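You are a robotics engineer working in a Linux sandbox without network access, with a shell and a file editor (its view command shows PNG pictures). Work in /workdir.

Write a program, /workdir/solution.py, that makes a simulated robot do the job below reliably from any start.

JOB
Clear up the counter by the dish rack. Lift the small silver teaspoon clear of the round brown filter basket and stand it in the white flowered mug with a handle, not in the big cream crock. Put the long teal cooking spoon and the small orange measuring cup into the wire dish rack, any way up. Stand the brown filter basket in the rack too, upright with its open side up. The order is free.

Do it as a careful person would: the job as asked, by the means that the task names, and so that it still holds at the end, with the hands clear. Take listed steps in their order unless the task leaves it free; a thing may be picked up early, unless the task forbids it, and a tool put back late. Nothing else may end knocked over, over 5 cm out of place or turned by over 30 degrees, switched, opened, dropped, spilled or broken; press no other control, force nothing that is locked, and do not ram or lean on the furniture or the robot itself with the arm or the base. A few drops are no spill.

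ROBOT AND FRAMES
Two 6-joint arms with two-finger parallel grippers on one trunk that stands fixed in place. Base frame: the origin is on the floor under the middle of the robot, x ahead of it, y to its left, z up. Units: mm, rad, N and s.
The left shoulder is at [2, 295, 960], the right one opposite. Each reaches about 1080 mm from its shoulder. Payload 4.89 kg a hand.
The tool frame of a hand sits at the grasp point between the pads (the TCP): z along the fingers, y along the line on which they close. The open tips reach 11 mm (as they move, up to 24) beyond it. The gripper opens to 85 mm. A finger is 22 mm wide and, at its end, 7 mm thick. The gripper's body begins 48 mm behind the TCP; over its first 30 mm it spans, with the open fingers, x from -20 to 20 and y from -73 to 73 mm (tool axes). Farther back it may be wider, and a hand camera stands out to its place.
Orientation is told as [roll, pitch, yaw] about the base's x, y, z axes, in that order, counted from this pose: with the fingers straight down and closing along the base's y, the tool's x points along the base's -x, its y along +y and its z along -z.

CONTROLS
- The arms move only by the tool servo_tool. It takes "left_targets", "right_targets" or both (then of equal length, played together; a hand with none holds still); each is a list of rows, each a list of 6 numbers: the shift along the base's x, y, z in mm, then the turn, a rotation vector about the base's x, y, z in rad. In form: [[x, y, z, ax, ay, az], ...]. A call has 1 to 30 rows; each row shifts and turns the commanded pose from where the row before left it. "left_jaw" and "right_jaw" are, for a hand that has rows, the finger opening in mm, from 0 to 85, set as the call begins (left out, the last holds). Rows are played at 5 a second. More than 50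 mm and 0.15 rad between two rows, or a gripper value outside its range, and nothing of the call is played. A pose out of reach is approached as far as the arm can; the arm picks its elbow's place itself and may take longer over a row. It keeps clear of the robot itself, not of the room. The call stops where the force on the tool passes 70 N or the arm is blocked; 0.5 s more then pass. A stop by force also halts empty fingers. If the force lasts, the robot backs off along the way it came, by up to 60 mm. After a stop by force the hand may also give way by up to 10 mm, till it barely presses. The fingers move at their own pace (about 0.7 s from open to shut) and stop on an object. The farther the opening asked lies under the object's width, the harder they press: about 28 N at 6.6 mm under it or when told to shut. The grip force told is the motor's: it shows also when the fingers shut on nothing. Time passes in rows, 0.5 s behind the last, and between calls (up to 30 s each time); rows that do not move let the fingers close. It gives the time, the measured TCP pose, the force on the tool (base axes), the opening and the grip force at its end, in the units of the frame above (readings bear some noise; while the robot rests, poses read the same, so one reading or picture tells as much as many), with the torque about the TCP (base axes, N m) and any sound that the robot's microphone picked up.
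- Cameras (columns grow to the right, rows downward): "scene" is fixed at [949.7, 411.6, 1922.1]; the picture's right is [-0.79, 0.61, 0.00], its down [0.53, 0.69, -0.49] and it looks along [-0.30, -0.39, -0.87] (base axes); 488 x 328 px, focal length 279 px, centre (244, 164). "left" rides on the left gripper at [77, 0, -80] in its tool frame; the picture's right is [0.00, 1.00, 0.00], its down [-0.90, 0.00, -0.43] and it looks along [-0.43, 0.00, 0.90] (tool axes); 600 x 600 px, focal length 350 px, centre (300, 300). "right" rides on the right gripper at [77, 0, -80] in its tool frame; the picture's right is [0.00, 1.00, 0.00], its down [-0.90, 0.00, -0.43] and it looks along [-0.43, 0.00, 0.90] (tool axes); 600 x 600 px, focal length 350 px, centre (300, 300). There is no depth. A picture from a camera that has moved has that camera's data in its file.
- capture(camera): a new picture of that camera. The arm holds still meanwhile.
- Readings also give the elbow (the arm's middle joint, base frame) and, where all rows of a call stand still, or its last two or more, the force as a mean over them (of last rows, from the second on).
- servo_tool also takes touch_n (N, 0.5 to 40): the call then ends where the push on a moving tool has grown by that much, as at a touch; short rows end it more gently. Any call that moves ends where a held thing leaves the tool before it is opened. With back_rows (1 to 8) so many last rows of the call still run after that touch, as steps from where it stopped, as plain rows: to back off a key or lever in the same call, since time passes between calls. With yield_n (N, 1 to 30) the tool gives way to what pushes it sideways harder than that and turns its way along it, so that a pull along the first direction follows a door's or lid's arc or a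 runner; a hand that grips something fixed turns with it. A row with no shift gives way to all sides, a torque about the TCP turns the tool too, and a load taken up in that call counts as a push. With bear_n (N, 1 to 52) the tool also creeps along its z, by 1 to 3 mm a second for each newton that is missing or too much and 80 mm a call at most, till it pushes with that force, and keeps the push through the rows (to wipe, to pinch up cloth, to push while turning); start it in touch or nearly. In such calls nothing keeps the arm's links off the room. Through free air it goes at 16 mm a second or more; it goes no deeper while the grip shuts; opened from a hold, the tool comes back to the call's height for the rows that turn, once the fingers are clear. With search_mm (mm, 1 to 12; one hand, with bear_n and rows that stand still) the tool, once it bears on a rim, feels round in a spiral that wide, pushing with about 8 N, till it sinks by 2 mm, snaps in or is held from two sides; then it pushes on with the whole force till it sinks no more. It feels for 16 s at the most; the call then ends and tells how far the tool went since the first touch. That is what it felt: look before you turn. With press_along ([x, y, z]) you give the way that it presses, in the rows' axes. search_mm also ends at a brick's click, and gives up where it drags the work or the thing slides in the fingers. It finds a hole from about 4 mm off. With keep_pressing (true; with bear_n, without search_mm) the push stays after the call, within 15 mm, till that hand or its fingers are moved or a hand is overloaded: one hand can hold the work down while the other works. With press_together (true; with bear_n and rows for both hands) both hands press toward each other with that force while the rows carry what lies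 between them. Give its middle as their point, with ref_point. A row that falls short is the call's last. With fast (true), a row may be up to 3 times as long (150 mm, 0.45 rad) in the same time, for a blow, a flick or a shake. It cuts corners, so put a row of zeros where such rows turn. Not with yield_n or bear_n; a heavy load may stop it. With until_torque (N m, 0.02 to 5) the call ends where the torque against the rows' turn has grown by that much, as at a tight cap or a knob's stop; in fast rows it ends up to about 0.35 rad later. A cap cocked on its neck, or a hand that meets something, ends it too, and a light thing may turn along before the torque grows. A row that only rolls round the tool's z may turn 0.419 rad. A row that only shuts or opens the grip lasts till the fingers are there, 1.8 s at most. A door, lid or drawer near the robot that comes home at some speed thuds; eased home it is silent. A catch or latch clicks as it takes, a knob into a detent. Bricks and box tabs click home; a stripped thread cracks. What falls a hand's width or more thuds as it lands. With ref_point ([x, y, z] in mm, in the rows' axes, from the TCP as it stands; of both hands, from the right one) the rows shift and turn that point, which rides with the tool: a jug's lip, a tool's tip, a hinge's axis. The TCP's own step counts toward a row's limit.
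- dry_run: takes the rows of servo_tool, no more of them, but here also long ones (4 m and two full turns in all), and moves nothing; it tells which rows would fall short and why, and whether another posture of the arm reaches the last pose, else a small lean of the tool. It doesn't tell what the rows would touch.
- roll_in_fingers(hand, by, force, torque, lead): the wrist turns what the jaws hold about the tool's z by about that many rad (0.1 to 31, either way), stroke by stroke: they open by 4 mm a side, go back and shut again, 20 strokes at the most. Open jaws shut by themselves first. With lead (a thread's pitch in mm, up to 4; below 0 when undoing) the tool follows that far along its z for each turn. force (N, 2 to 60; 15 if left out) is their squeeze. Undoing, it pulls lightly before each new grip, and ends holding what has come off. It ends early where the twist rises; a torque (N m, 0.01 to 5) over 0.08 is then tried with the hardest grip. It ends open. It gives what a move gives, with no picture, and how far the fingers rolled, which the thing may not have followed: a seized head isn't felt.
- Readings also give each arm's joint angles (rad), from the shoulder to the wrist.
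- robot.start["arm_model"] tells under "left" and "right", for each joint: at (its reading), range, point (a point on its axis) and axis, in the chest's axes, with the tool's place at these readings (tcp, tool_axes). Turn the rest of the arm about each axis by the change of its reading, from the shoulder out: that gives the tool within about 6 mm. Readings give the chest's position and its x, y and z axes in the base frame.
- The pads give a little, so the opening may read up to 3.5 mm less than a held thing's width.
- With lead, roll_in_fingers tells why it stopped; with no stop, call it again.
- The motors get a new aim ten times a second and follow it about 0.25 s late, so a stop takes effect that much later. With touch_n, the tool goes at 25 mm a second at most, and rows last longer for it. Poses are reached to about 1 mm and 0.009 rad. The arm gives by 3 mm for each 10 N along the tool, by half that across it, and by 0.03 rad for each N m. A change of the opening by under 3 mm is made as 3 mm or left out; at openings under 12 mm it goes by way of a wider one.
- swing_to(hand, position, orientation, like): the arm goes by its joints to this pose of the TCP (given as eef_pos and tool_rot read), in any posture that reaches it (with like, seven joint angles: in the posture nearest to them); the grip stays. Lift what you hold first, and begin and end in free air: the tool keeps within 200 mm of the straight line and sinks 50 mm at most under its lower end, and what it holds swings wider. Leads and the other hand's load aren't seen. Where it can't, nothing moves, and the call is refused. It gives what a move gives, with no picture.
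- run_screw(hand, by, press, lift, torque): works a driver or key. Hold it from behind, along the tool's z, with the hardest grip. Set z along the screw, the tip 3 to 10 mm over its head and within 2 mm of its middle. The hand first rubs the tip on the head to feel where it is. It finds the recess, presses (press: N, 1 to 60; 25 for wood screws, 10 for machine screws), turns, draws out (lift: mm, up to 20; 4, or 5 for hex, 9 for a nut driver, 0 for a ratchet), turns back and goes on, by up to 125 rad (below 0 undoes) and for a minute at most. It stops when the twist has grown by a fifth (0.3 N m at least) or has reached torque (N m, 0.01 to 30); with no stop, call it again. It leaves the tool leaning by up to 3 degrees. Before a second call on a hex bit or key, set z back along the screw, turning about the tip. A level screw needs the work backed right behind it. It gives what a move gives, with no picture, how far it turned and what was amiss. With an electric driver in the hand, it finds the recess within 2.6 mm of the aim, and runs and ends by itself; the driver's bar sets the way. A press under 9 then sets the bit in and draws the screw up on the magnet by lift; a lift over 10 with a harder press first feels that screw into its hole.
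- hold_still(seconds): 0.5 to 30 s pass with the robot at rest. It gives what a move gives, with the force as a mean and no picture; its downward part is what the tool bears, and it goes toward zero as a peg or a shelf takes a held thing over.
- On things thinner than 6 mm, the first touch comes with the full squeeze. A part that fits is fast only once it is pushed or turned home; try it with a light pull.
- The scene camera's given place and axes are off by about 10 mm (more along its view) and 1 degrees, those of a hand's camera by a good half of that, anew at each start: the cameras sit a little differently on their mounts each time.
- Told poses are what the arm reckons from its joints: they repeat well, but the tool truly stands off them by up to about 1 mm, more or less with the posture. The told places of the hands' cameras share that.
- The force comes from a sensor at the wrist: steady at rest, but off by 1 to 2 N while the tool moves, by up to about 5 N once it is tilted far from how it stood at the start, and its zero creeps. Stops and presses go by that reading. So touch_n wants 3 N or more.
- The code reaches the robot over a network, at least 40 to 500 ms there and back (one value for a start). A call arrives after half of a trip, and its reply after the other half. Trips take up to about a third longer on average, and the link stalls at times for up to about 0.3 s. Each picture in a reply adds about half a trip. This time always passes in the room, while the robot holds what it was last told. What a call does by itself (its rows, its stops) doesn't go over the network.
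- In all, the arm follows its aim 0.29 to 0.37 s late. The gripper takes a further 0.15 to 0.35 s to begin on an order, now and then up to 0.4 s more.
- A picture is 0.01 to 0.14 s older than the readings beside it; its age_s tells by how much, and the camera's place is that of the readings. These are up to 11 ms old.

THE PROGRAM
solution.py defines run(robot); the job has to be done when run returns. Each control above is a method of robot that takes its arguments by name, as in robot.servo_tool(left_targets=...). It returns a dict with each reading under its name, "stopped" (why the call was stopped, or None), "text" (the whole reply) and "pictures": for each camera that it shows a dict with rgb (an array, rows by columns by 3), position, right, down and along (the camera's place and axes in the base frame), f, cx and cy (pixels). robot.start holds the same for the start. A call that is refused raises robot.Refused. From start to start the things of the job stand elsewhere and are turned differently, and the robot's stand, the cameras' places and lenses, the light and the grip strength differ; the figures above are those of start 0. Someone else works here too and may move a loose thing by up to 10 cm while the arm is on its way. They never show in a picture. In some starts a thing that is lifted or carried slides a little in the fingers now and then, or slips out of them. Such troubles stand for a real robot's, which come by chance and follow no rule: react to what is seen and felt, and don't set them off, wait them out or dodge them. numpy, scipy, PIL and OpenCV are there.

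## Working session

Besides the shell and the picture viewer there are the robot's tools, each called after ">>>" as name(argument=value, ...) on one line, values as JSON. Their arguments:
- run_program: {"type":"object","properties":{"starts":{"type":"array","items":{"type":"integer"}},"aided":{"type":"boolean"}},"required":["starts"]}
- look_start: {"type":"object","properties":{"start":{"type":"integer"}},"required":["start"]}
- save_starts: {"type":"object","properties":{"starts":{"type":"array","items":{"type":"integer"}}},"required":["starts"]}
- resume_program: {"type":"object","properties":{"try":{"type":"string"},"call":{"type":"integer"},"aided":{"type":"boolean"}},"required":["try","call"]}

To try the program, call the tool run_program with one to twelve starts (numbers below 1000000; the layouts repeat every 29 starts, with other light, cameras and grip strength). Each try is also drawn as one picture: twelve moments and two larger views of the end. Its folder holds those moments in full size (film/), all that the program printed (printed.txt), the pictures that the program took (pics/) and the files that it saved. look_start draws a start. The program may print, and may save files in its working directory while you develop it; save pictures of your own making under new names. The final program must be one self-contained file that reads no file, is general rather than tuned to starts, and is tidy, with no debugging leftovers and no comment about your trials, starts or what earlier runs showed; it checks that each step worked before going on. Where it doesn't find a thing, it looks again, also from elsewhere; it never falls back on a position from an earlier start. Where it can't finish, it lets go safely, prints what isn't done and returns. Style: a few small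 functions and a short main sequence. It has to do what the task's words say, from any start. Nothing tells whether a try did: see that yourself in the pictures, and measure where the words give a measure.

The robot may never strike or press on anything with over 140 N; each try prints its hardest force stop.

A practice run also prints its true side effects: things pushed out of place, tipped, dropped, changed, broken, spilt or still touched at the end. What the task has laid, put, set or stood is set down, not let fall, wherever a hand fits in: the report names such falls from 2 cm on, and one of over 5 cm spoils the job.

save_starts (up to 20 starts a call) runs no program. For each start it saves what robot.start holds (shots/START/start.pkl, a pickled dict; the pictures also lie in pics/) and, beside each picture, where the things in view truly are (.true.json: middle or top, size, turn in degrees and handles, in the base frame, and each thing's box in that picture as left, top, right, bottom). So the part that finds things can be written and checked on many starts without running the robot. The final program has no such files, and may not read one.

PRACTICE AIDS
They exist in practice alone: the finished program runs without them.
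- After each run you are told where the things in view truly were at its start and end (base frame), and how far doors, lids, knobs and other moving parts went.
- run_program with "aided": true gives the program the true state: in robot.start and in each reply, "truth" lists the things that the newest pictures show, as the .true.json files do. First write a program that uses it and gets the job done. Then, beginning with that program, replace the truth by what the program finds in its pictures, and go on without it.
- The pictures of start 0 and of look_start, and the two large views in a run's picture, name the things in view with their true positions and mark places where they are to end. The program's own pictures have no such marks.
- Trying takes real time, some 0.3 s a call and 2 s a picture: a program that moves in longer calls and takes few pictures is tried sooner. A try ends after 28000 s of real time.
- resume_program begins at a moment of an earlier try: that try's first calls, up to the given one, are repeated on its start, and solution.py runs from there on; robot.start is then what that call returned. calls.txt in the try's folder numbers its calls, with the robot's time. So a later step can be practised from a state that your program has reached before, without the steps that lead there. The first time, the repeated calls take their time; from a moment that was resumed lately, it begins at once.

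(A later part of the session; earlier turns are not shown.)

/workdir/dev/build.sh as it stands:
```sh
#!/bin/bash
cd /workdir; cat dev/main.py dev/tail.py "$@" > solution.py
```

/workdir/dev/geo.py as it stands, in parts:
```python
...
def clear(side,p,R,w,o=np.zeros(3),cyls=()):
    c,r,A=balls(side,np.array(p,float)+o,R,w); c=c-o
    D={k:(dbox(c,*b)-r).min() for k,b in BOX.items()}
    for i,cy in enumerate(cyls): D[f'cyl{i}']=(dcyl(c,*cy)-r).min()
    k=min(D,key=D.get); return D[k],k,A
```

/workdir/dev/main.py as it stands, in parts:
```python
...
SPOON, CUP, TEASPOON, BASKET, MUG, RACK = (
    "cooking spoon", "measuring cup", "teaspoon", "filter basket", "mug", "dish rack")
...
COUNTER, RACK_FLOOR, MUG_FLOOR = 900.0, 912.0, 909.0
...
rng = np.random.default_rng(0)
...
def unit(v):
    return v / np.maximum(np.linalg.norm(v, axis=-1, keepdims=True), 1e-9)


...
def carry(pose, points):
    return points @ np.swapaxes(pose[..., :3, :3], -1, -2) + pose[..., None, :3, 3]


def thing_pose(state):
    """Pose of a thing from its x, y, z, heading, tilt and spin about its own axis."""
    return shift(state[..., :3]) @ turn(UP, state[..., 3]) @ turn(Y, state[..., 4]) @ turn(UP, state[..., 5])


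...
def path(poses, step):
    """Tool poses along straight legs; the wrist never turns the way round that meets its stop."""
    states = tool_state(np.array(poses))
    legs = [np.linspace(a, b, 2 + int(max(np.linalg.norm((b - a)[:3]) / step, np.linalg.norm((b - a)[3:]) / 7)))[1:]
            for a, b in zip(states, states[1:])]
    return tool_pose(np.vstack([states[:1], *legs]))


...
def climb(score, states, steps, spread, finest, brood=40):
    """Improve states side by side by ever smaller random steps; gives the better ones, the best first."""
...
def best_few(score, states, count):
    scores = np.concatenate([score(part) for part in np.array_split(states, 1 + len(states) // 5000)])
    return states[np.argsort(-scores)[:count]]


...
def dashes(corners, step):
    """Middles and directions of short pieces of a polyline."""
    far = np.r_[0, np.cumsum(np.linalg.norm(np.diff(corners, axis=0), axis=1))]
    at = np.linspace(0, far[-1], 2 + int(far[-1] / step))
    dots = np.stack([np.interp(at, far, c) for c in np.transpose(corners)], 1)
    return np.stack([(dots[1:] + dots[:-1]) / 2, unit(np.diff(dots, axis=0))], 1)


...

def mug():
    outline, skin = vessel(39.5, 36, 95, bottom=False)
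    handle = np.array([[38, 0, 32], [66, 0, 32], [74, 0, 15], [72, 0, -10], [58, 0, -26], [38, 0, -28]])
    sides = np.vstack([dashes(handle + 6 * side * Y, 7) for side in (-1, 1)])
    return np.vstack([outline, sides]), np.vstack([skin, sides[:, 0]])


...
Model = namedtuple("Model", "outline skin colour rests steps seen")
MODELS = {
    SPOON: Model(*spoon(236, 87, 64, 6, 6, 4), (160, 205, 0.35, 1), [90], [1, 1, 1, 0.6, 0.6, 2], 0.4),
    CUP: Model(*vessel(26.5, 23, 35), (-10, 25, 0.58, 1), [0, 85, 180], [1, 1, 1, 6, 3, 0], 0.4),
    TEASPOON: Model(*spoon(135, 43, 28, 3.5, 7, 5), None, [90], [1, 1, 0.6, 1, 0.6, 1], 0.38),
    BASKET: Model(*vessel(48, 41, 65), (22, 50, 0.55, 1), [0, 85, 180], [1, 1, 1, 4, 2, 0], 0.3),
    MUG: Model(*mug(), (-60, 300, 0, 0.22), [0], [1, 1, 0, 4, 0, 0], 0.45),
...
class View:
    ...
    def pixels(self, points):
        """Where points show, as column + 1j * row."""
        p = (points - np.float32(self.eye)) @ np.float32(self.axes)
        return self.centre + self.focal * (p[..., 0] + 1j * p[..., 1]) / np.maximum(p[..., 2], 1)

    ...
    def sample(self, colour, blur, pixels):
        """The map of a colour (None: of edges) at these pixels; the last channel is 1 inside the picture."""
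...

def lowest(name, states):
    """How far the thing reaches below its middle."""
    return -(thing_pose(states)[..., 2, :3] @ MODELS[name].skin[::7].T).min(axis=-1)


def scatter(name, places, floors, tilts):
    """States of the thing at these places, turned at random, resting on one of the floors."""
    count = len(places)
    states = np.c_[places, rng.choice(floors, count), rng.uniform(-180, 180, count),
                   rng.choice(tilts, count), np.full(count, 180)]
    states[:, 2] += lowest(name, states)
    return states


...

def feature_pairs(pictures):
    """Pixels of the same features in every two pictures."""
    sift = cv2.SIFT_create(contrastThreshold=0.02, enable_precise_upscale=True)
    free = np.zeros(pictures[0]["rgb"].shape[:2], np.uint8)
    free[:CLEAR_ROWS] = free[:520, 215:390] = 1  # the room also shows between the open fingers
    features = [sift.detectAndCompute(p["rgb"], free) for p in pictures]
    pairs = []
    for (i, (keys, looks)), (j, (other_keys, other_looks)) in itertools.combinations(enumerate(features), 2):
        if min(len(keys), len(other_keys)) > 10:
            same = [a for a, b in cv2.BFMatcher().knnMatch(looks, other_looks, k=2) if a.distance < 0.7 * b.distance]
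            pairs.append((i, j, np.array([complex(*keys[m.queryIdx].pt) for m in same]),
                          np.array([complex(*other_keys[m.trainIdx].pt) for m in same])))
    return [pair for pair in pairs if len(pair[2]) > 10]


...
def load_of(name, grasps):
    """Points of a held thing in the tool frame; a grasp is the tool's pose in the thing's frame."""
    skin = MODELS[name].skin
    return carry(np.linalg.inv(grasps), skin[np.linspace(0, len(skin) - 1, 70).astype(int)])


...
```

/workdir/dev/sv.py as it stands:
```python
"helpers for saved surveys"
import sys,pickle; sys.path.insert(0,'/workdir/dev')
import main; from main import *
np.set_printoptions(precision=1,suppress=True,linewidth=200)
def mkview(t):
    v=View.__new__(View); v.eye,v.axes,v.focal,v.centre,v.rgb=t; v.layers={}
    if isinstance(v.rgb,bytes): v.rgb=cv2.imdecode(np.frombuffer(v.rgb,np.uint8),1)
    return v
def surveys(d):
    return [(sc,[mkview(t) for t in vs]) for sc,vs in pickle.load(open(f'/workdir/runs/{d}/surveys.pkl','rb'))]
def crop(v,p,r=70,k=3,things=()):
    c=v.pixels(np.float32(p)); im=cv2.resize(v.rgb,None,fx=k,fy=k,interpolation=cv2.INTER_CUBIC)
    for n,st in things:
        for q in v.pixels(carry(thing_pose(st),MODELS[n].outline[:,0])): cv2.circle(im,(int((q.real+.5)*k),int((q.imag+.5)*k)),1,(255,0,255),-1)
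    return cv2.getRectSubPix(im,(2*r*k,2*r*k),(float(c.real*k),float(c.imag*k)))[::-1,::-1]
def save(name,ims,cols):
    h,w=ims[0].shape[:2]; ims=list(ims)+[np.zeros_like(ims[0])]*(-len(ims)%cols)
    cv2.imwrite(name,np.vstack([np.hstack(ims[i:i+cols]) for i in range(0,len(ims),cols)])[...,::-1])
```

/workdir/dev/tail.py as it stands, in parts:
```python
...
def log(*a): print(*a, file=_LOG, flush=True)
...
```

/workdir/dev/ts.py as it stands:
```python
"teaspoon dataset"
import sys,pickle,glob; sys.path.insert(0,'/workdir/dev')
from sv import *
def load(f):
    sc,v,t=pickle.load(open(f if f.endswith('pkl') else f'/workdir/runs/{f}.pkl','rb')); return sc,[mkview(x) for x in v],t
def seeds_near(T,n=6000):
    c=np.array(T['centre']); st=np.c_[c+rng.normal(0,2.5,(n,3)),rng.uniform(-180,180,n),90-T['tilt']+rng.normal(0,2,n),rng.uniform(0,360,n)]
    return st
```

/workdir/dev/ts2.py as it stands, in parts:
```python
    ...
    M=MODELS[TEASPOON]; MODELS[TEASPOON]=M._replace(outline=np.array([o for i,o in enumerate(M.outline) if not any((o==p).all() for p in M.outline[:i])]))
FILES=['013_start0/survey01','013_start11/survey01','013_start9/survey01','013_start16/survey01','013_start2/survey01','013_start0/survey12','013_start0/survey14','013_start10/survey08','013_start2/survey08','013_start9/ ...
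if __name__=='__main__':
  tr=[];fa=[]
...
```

View /tmp/a.png

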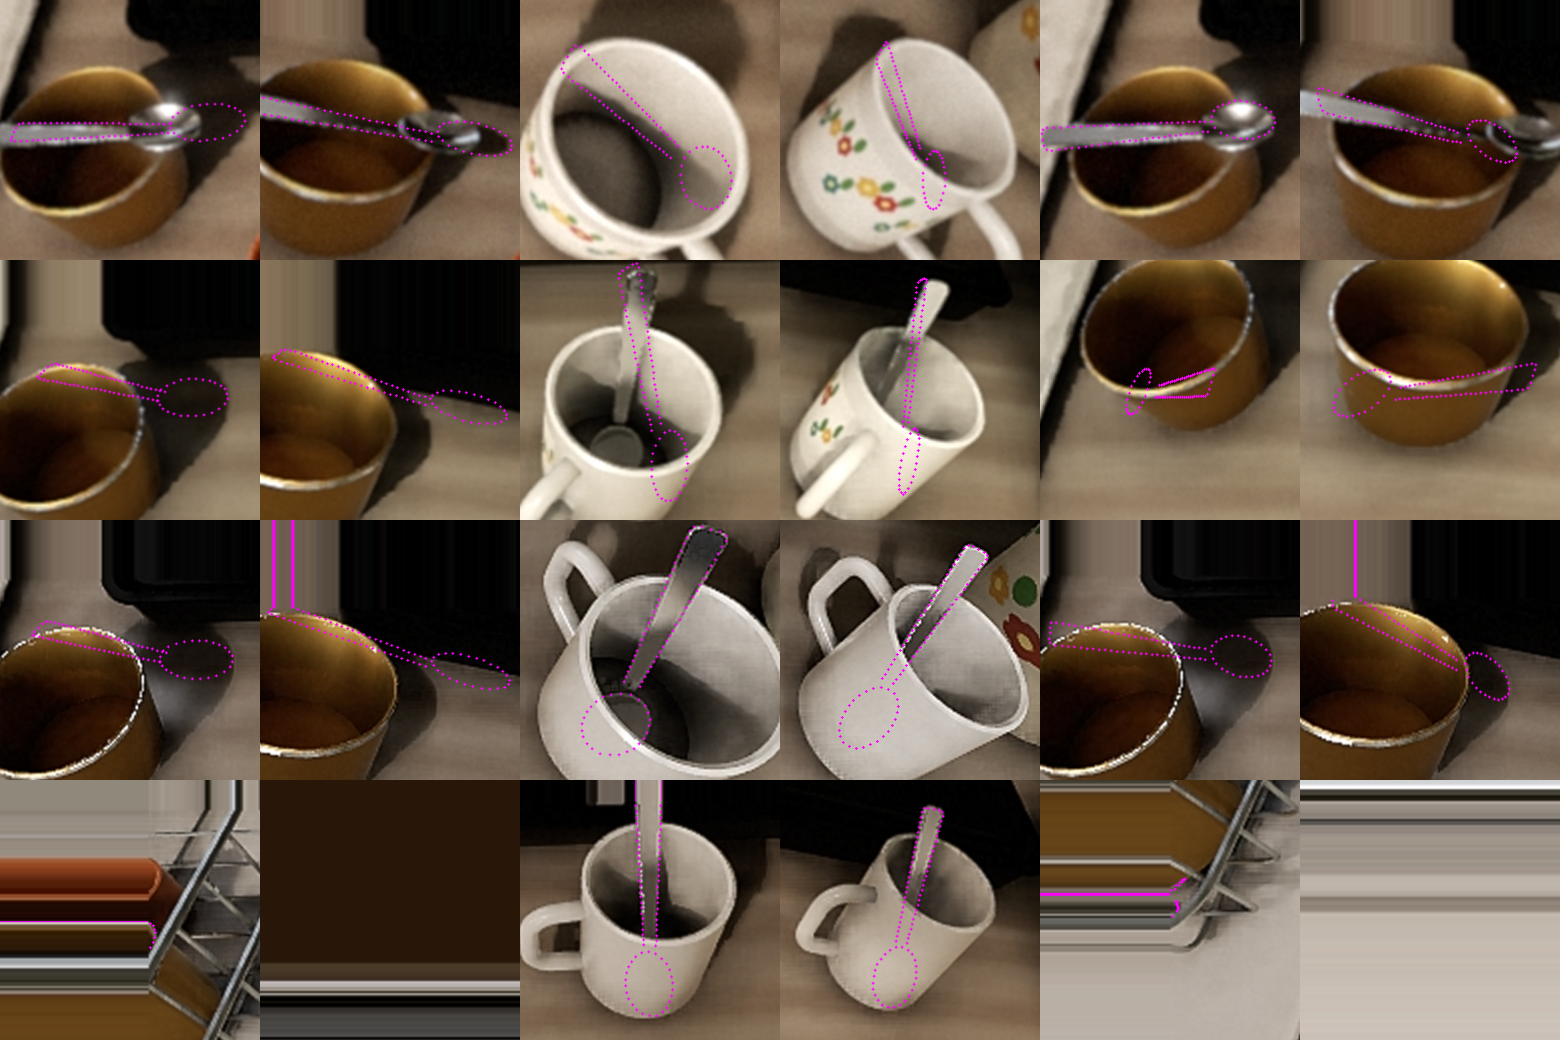

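```bash
cd /workdir && cat > dev/ts3.py <<'E'
import sys,os,time; sys.path.insert(0,'/workdir/dev')
from ts import *
P=dict(gam=0.15,thr=0.03,face=1,res=1,floor=1.2,occ=0,ends=2,pair=1,b0=2.5,n0=32,keep=100,sp=6)
P.update(eval('dict('+(sys.argv[1] if len(sys.argv)>1 else '')+')'))
def edge_map(image):
    image=np.float32(np.log(image+P['gam']) if P['gam']<1 else image)
    slope = cv2.Sobel(image, -1, 1, 0, scale=1 / 8) + 1j * cv2.Sobel(image, -1, 0, 1, scale=1 / 8)
    square = (slope ** 2).mean(axis=2)
    square /= np.abs(square) + P['thr'] ** 2
    return np.dstack([square.real, square.imag])
main.edge_map=edge_map
def spoon(length, bowl, breadth, neck, end, rise):
    top, throat = length / 2, bowl - length / 2
    angle = np.linspace(0, np.pi, 30)
    handle = dashes([[0, 0, top], [0, end, top], [0, neck, throat]], length / 40)
    dish = dashes(np.c_[0 * angle + rise, breadth / 2 * np.sin(angle), throat - bowl / 2 * (1 - np.cos(angle))], length / 30)
    half = np.vstack([handle, dish]); half=np.repeat(half, 1 + P['ends'] * (np.abs(half[:, 0, 2]) > 0.93 * top), axis=0)
    outline=np.vstack([half, half[::-1] * [1, -1, 1]])
    return outline, np.vstack([outline[:, 0] * [1, part, 1] for part in (0.9, 0.4)])
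MODELS[TEASPOON]=MODELS[TEASPOON]._replace(outline=spoon(135,43,28,3.2,7,5)[0])
SC={}
_m=main.match
def match(name, poses, views, blur=1.0, count=200):
    if name!=TEASPOON: return _m(name,poses,views,blur,count)
    model, poses = MODELS[name], np.float32(poses)
    outline = np.float32(model.outline[np.linspace(0, len(model.outline) - 1, min(len(model.outline), count)).round().astype(int)])
    points, ahead = (carry(poses, p) for p in (outline[:, 0], outline.sum(axis=1)))
    tot=seen=0
    for view in views:
        at = view.pixels(points)
        way = np.exp(2j * np.angle(view.pixels(ahead) - at))
        edge = view.sample(None, blur, at)
        ray=poses[:,:3,3]-view.eye; d=np.linalg.norm(ray,axis=1)
        w=(np.abs((ray*poses[:,:3,0]).sum(1))/d)**P['face']*np.minimum(1,400/d)**P['res']
        vis=1
        if P['occ']:
            for n,r,h in ((MUG,37,47.5),(BASKET,46,32.5)):
                if n in SC:
                    c=SC[n]; top=c[2]+h; t=np.maximum((top-points[...,2])/(view.eye[2]-points[...,2]),0)
                    inside=np.hypot(points[...,0]-c[0],points[...,1]-c[1])<r
                    q=points[...,:2]+t[...,None]*(view.eye[:2]-points[...,:2])-c[:2]
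                    vis=vis*((t==0)|(inside==(np.hypot(q[...,0],q[...,1])<r)))
        a=-edge[..., 0] * way.real - edge[..., 1] * way.imag
        if P['pair']: a=np.minimum(a,a[:,::-1])
        if P['pair']==2: a=np.maximum(a,0)
        tot+=w*(a*vis).mean(1); seen+=w*(edge[...,2]*vis).mean(1)
    return np.maximum(tot,0)/np.maximum(seen,min(P['floor'],P['floor']/3*len(views)))
main.match=match
def leaning(v,radius,floor,rim,n=15000):
    a=rng.uniform(0,2*np.pi,n); rest=np.c_[radius*np.cos(a),radius*np.sin(a),np.full(n,rim)]
    b=rng.uniform(0,2*np.pi,n); r=(radius-6)*np.sqrt(rng.random(n)); tip=np.c_[r*np.cos(b),r*np.sin(b),np.full(n,floor)]
    ax=unit(rest-tip); c=tip+67.5*ax+[v[0],v[1],0]
    return np.c_[c,np.degrees(np.arctan2(ax[:,1],ax[:,0])),np.degrees(np.arccos(ax[:,2])),180*rng.integers(0,2,n)+rng.normal(0,10,n)]
def haunts(sc):
    if BASKET in sc:
        B=sc[BASKET]; yield 'on',scatter(TEASPOON,B[:2]+rng.normal(0,12,(15000,2)),[B[2]+32.5],[90])
    yield 'mug',leaning(sc[MUG],34,909,995)
    if BASKET in sc: yield 'in',leaning(B,43,B[2]-28,B[2]+32)
    if os.environ.get('ALL'):
        yield 'counter',scatter(TEASPOON,sc[RACK][:2]+rng.uniform([-310,-680],[40,-200],(250000,2)),[COUNTER],[90])
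        yield 'tray',scatter(TEASPOON,sc[RACK][:2]+rng.uniform([-280,-170],[100,170],(150000,2)),[COUNTER+4,RACK_FLOOR],[90])
def fit2(states,views):
    sco=lambda b,c: (lambda t: match(TEASPOON,thing_pose(t),views,b,c))
    steps=np.array([1,1,.5,1,.6,1.5])
    s=best_few(sco(P['b0'],P['n0']),states,P['keep']*10)
    s=best_few(sco(1.5,200),s,P['keep'])
    s=climb(sco(1.5,48),s,steps,P['sp'],2.5,brood=24)
    s=climb(sco(1.0,200),best_few(sco(1.0,200),s,10),steps,4,0.5)[0]
    return s,match(TEASPOON,thing_pose(s[None]),views)[0]
FILES=['013_start0/survey01','013_start11/survey01','013_start9/survey01','013_start16/survey01','013_start2/survey01','013_start0/survey12','013_start0/survey14','013_start10/survey08','013_start2/survey08','013_start9/survey08','013_start9/survey13','013_start16/survey08','013_start16/survey11','013_start11/survey16']
if __name__=='__main__':
  tr=[];fa=[];t0=time.time()
  for f in FILES:
    sc,v,t=load(f); T=t[TEASPOON]; SC.clear(); SC.update(sc); row=''
    if '16/survey11' in f: del sc[BASKET]
    for k,st in haunts(sc):
        state, score = fit2(st, v)
        ok=np.linalg.norm(state[:3]-T['centre'])<12
        if ok: tr.append(score)
        elif not(k=='in' and T['tilt']<5): fa.append((round(score*100),k))
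        row+=f" {k} {score:.2f}{'*' if ok else ' '}"
    if os.environ.get('V'): print(f,row)
  print(sys.argv[1:],len(tr),'true',np.sort(np.array(tr)*100).round(),'false',sorted(fa)[-5:],round(time.time()-t0))
E
r(){ python3 -W ignore dev/ts3.py "$1"; }
(V=1 r "";  r "occ=1"; r "pair=2") & (r "pair=0"; r "gam=1,thr=0.02";r "ends=0"); wait
```

```text
['pair=0'] 13 true [32. 35. 36. 39. 40. 44. 44. 45. 46. 46. 54. 54. 56.] false [(33, 'in'), (35, 'on'), (36, 'mug'), (36, 'on'), (39, 'on')] 41
013_start0/survey01  on 0.29* mug 0.05  in 0.17 
013_start11/survey01  on 0.33* mug 0.08  in 0.17 
013_start9/survey01  on 0.41* mug 0.07  in 0.18 
013_start16/survey01  on 0.41* mug 0.07  in 0.16 
013_start2/survey01  on 0.43* mug 0.11  in 0.20 
013_start0/survey12  on 0.24  mug 0.22* in 0.16 
013_start0/survey14  on 0.13  mug 0.23* in 0.15 
013_start10/survey08  on 0.21  mug 0.27* in 0.18 
013_start2/survey08  on 0.24  mug 0.34* in 0.20 
013_start9/survey08  on 0.19  mug 0.22* in 0.19 
013_start9/survey13  on 0.22  mug 0.21* in 0.13 
013_start16/survey08  on 0.14  mug 0.31* in 0.16 
013_start16/survey11  mug 0.31*
013_start11/survey16  on 0.13  mug 0.24* in 0.18 
[''] 14 true [21. 22. 22. 23. 24. 27. 29. 31. 31. 33. 34. 41. 41. 43.] false [(20, 'in'), (21, 'on'), (22, 'on'), (24, 'on'), (24, 'on')] 42
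['gam=1,thr=0.02'] 14 true [20. 20. 21. 22. 22. 25. 27. 28. 29. 29. 31. 36. 36. 39.] false [(16, 'on'), (18, 'in'), (18, 'on'), (19, 'in'), (21, 'on')] 40
['occ=1'] 14 true [29. 32. 33. 34. 35. 38. 39. 41. 41. 41. 42. 43. 43. 46.] false [(17, 'in'), (19, 'on'), (21, 'on'), (22, 'on'), (23, 'on')] 75
['ends=0'] 14 true [20. 22. 22. 23. 26. 28. 31. 33. 34. 34. 37. 44. 45. 47.] false [(22, 'on'), (24, 'in'), (24, 'on'), (24, 'on'), (25, 'on')] 39
['pair=2'] 14 true [27. 29. 30. 31. 31. 32. 34. 35. 36. 38. 40. 44. 44. 47.] false [(26, 'in'), (26, 'on'), (26, 'on'), (27, 'on'), (28, 'on')] 41
```

```bash
cd /workdir && cp dev/main.py dev/main_v2.py && python3 - <<'E'
s=open('dev/main.py').read()
def rep(a,b,new):
    global s
    i=s.index(a); j=s.index(b,i); s=s[:i]+new+s[j:]
rep("def spoon(","def mug():",'''def spoon(length, bowl, breadth, neck, end, rise):
    """Outline and skin of a spoon; read backwards, the outline is its own mirror image."""
    top, throat, angle = length / 2, bowl - length / 2, np.linspace(0, np.pi, 30)
    dish = np.c_[0 * angle + rise, breadth / 2 * np.sin(angle), throat - bowl / 2 * (1 - np.cos(angle))]
    half = np.vstack([dashes([[0, 0, top], [0, end, top], [0, neck, throat]], length / 40), dashes(dish, length / 30)])
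    half = np.repeat(half, 1 + 2 * (np.abs(half[:, 0, 2]) > 0.93 * top), axis=0)  # the ends tell it from a long bar
    outline = np.vstack([half, half[::-1] * [1, -1, 1]])
    return outline, np.vstack([outline[:, 0] * [1, part, 1] for part in (0.9, 0.4)])


''')
s=s.replace("TEASPOON: Model(*spoon(135, 43, 28, 3.5, 7, 5), None, [90], [1, 1, 0.6, 1, 0.6, 1], 0.38),","TEASPOON: Model(*spoon(135, 43, 28, 3.2, 7, 5), None, [90], [0.5, 0.5, 0.4, 0.5, 0.3, 0.8], 0.22),")
rep("def match(","def lowest(",'''def some(points, count):
    return np.float32(points[np.linspace(0, len(points) - 1, min(len(points), count)).round().astype(int)])


def match(name, poses, views, blur=1.0, count=200):
    """How well the pictures show the thing's outline and colour at each pose, from 0 to 1."""
    model, poses = MODELS[name], np.float32(poses)
    outline, skin = some(model.outline, count), some(model.skin, count)
    points, ahead, body = (carry(poses, p) for p in (outline[:, 0], outline.sum(axis=1), skin))
    edges = colours = 0
    for view in views:
        at = view.pixels(points)
        way = np.exp(2j * np.angle(view.pixels(ahead) - at))
        edge = view.sample(None, blur, at)
        along, weight = -edge[..., 0] * way.real - edge[..., 1] * way.imag, 1
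        if name == TEASPOON:  # it is thin and has no colour: both sides must show, and near, square views count most
            sight, along = poses[:, :3, 3] - view.eye, np.minimum(along, along[:, ::-1])
            weight = 650 * np.abs(np.sum(sight * poses[:, :3, 0], -1)) / np.sum(sight ** 2, -1)
        edges += weight * np.stack([along, edge[..., 2]]).mean(axis=2)
        if model.colour:
            colours += view.sample(model.colour, blur, view.pixels(body)).mean(axis=1).T
    parts = [edges, colours] if model.colour else [edges]
    return np.prod([np.maximum(total, 0) / np.maximum(seen, min(2, 0.5 * len(views)))
                    for total, seen in parts], axis=0) ** (1 / len(parts))


def fit(name, states, views):
    """The state in the range of those given that the pictures show best, and its match."""
    def score(blur, count):
        return lambda tries: match(name, thing_pose(np.clip(tries, low, high)), views, blur, count)
    steps, coarse = np.array(MODELS[name].steps), 1.5 if name == TEASPOON else 3.0
    low, high = states.min(axis=0) - 10 * steps, states.max(axis=0) + 10 * steps
    states = best_few(score(coarse, 120), best_few(score(coarse + 1, 28), states, 1000), 60)
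    states = climb(score(coarse, 40), states, steps, 8 * coarse, 3)
    state = np.clip(climb(score(1.0, 120), np.clip(states, low, high), steps, 8, 0.5)[0], low, high)
    return state, match(name, thing_pose(state[None]), views)[0]


''')
rep("def scatter(","def feature_pairs(",'''def scatter(name, places, floors):
    """States of the thing at these places, turned at random, resting on one of the floors."""
    count, tilts = len(places), [*MODELS[name].rests] * 12 + [*range(0, 180, 15)] * (name not in (MUG, TEASPOON))
    states = np.c_[places, rng.choice(floors, count), rng.uniform(-180, 180, count),
                   rng.choice(tilts, count), np.full(count, 180)]
    states[:, 2] += lowest(name, states)
    return states


def leaning(middle, radius, floor, rim, count=15000):
    """States of the teaspoon with its tip on the floor of a vessel and its handle on the rim."""
    ring = unit(rng.normal(size=(2, count, 2)))
    tip = np.c_[middle[:2] + (radius - 6) * np.sqrt(rng.random((count, 1))) * ring[0], np.full(count, floor)]
    x, y, z = unit(np.c_[middle[:2] + radius * ring[1], np.full(count, rim)] - tip).T
    return np.c_[tip + 67.5 * np.c_[x, y, z], np.degrees([np.arctan2(y, x), np.arccos(z)]).T,
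                 rng.choice([0, 180], count) + rng.normal(0, 10, count)]


def haunts(name, scene):
    """States in which the thing may be, the likelier first, and how much of it shows in them."""
    def over(low, high, count, *floors):
        return scatter(name, scene[RACK][:2] + rng.uniform(low, high, (count, 2)), floors)
    if name == MUG:
        yield over([-310, -700], [40, -200], 20000, COUNTER), 1
    elif name != TEASPOON:
        yield over([-320, -680], [100, 180], 20000, COUNTER, RACK_FLOOR, RACK_FLOOR + 50), 1
    else:
        if MUG in scene:
            yield leaning(scene[MUG], 34, MUG_FLOOR, COUNTER + 95), 0.7
        if BASKET in scene:
            basket = scene[BASKET]
            yield scatter(name, basket[:2] + rng.uniform(-16, 16, (15000, 2)), [basket[2] + 32.5]), 1
            yield leaning(basket, 43, basket[2] - 28, basket[2] + 32), 1
        yield over([-310, -680], [40, -200], 250000, COUNTER), 1
        yield over([-280, -170], [100, 170], 150000, COUNTER + 4, RACK_FLOOR), 1


def find(name, scene, views):
    """The thing's state, or None if the pictures don't show it."""
    for states, shows in haunts(name, scene):
        state, score = fit(name, states, views)
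        if name != TEASPOON:  # a round thing's place is found before its turn
            turned = scatter(name, state[:2] + rng.normal(0, 3, (2000, 2)), [state[2] - lowest(name, state)])
            state, score = fit(name, np.vstack([state, turned]), views)
        if score > shows * MODELS[name].seen:
            return state
    return None


''')
s=s.replace('''    skin = MODELS[name].skin
    return carry(np.linalg.inv(grasps), skin[np.linspace(0, len(skin) - 1, 70).astype(int)])''','''    return carry(np.linalg.inv(grasps), some(MODELS[name].skin, 70))''')
open('dev/main.py','w').write(s)
E
cat > dev/ts4.py <<'E'
import sys,os,time; sys.path.insert(0,'/workdir/dev')
from ts import *
for f in sys.argv[1:]:
    sc,v,t=load(f); T=t.get(TEASPOON)
    if not T: continue
    row=''; t0=time.time()
    for k,(st,sh) in enumerate(haunts(TEASPOON,sc)):
        if k>2 and not os.environ.get('ALL'): break
        state,score=fit(TEASPOON,st,v); d=np.linalg.norm(state[:3]-T['centre']); row+=f" {score:.2f}{'*' if d<12 else ' '}"+(str(state[:4].round()) if k>2 else '')
    print(f.replace('runs/','').replace('.pkl',''),row,T['centre'],T['tilt'],round(time.time()-t0))
E
F=$(ls runs/011_*/survey01.pkl runs/013_*/survey01.pkl); G="013_start0/survey12 013_start0/survey14 013_start10/survey08 013_start2/survey08 013_start2/survey17 013_start9/survey08 013_start9/survey13 013_start16/survey08 013_start11/survey16 013_start11/survey18"
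python3 -W ignore dev/ts4.py $F > /tmp/a.txt & ALL=1 python3 -W ignore dev/ts4.py $G > /tmp/b.txt; wait; cat /tmp/a.txt /tmp/b.txt
```

```text
011_start0/survey01  0.06  0.32* 0.15  [860.0, -141.0, 969.0] 0 4
011_start16/survey01  0.09  0.40* 0.15  [810.0, -191.0, 969.0] 0 4
011_start2/survey01  0.08  0.39* 0.18  [860.0, -91.0, 969.0] 0 4
011_start9/survey01  0.06  0.34* 0.16  [910.0, -191.0, 969.0] 0 4
013_start0/survey01  0.06  0.27* 0.16  [860.0, -141.0, 969.0] 0 4
013_start10/survey01  0.09  0.39* 0.14  [860.0, -142.0, 969.0] 0 4
013_start11/survey01  0.10  0.28* 0.16  [910.0, -141.0, 969.0] 0 4
013_start16/survey01  0.09  0.36* 0.15  [810.0, -191.0, 969.0] 0 4
013_start2/survey01  0.06  0.39* 0.19  [860.0, -91.0, 969.0] 0 4
013_start9/survey01  0.06  0.36* 0.15  [910.0, -191.0, 969.0] 0 4
013_start0/survey12  0.21* 0.04  0.15  0.21 [ 630. -144.  904.   93.] 0.24 [899. 216. 916. 173.] [828.0, -383.0, 968.0] 69 14
013_start0/survey14  0.22* 0.06  0.07  0.22 [ 630. -141.  904.   93.] 0.21 [900. 216. 916. 173.] [828.0, -383.0, 968.0] 69 13
013_start10/survey08  0.25* 0.01  0.15  0.15 [ 960. -332.  903.   98.] 0.26 [908. 219. 916. 176.] [766.0, -453.0, 965.0] 64 13
013_start2/survey08  0.32* 0.07  0.19  0.21 [ 637. -129.  899.   89.] 0.24 [907. 269. 916. 174.] [782.0, -297.0, 968.0] 72 13
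013_start2/survey17  0.24* 0.05  0.14  0.21 [ 636. -110.  904.   90.] 0.21 [911. 269. 916. 173.] [781.0, -296.0, 967.0] 69 13
013_start9/survey08  0.20* 0.02  0.16  0.18 [ 679. -112.  896.  -93.] 0.26 [ 954.  166.  916. -180.] [914.0, -436.0, 966.0] 67 13
013_start9/survey13  0.19* 0.06  0.13  0.17 [1012. -276.  900.  -98.] 0.25 [ 954.  166.  916. -180.] [919.0, -431.0, 960.0] 57 13
013_start16/survey08  0.30* 0.05  0.15  0.19 [ 588. -121.  899.  -89.] 0.29 [852. 160. 914. 177.] [645.0, -419.0, 967.0] 71 13
013_start11/survey16  0.22* 0.06  0.18  0.15 [1012. -342.  902.   90.] 0.28 [ 963.  212.  916. -181.] [802.0, -419.0, 966.0] 66 13
013_start11/survey18  0.23* 0.05  0.09  0.19 [1012. -286.  902.   94.] 0.24 [961. 213. 916. 179.] [802.0, -419.0, 966.0] 66 13
```

```bash
cd /workdir && python3 -W ignore - <<'E'
import sys; sys.path.insert(0,'dev')
from ts import *
sc,v,t=load('013_start10/survey10'); T=t[BASKET]; print(T, sc[BASKET])
ims=[crop(x,T['centre'],r=80,k=2) for x in v[:4]]+[crop(x,T['centre'],r=80,k=2,things=[(BASKET,sc[BASKET])]) for x in v[:4]]
save('/tmp/a.png',ims,4)
for h in (-156,24,35,-145):
  for ti in (84,96):
    print(h,ti,fit(BASKET,np.array([[*T['centre'],h,ti,180.]]),v))
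E
```

```text
{'name': 'coffee filter basket', 'centre': [815.0, 88.0, 957.0], 'size': [96.0, 94.0, 65.0], 'yaw': 125.0, 'tilt': 85, 'foot_top_z': [894.0, 1020.0]} [ 816.4   94.2  949.1 -156.1  101.8  180. ]
-156 84 (array([ 815.5,   94.3,  954.9, -155.6,  100.8,  180. ]), np.float32(0.4624203))
-156 96 (array([ 815.4,   94.3,  955. , -155.5,  100.7,  180. ]), np.float32(0.46272624))
24 84 (array([819.8,  88. , 952.7,  24.5,  81.1, 180. ]), np.float32(0.42568183))
24 96 (array([817.9,  88.4, 955. ,  20.8,  85.8, 180. ]), np.float32(0.42641258))
35 84 (array([819.7,  88.3, 952.8,  23.8,  81.3, 180. ]), np.float32(0.42503977))
35 96 (array([820.1,  88. , 952.5,  24.6,  80.9, 180. ]), np.float32(0.42607522))
-145 84 (array([ 815.6,   94.3,  954.7, -155.7,  100.7,  180. ]), np.float32(0.46239012))
-145 96 (array([ 808. ,   88.9,  947. , -166. ,  104.7,  180. ]), np.float32(0.41711795))
```

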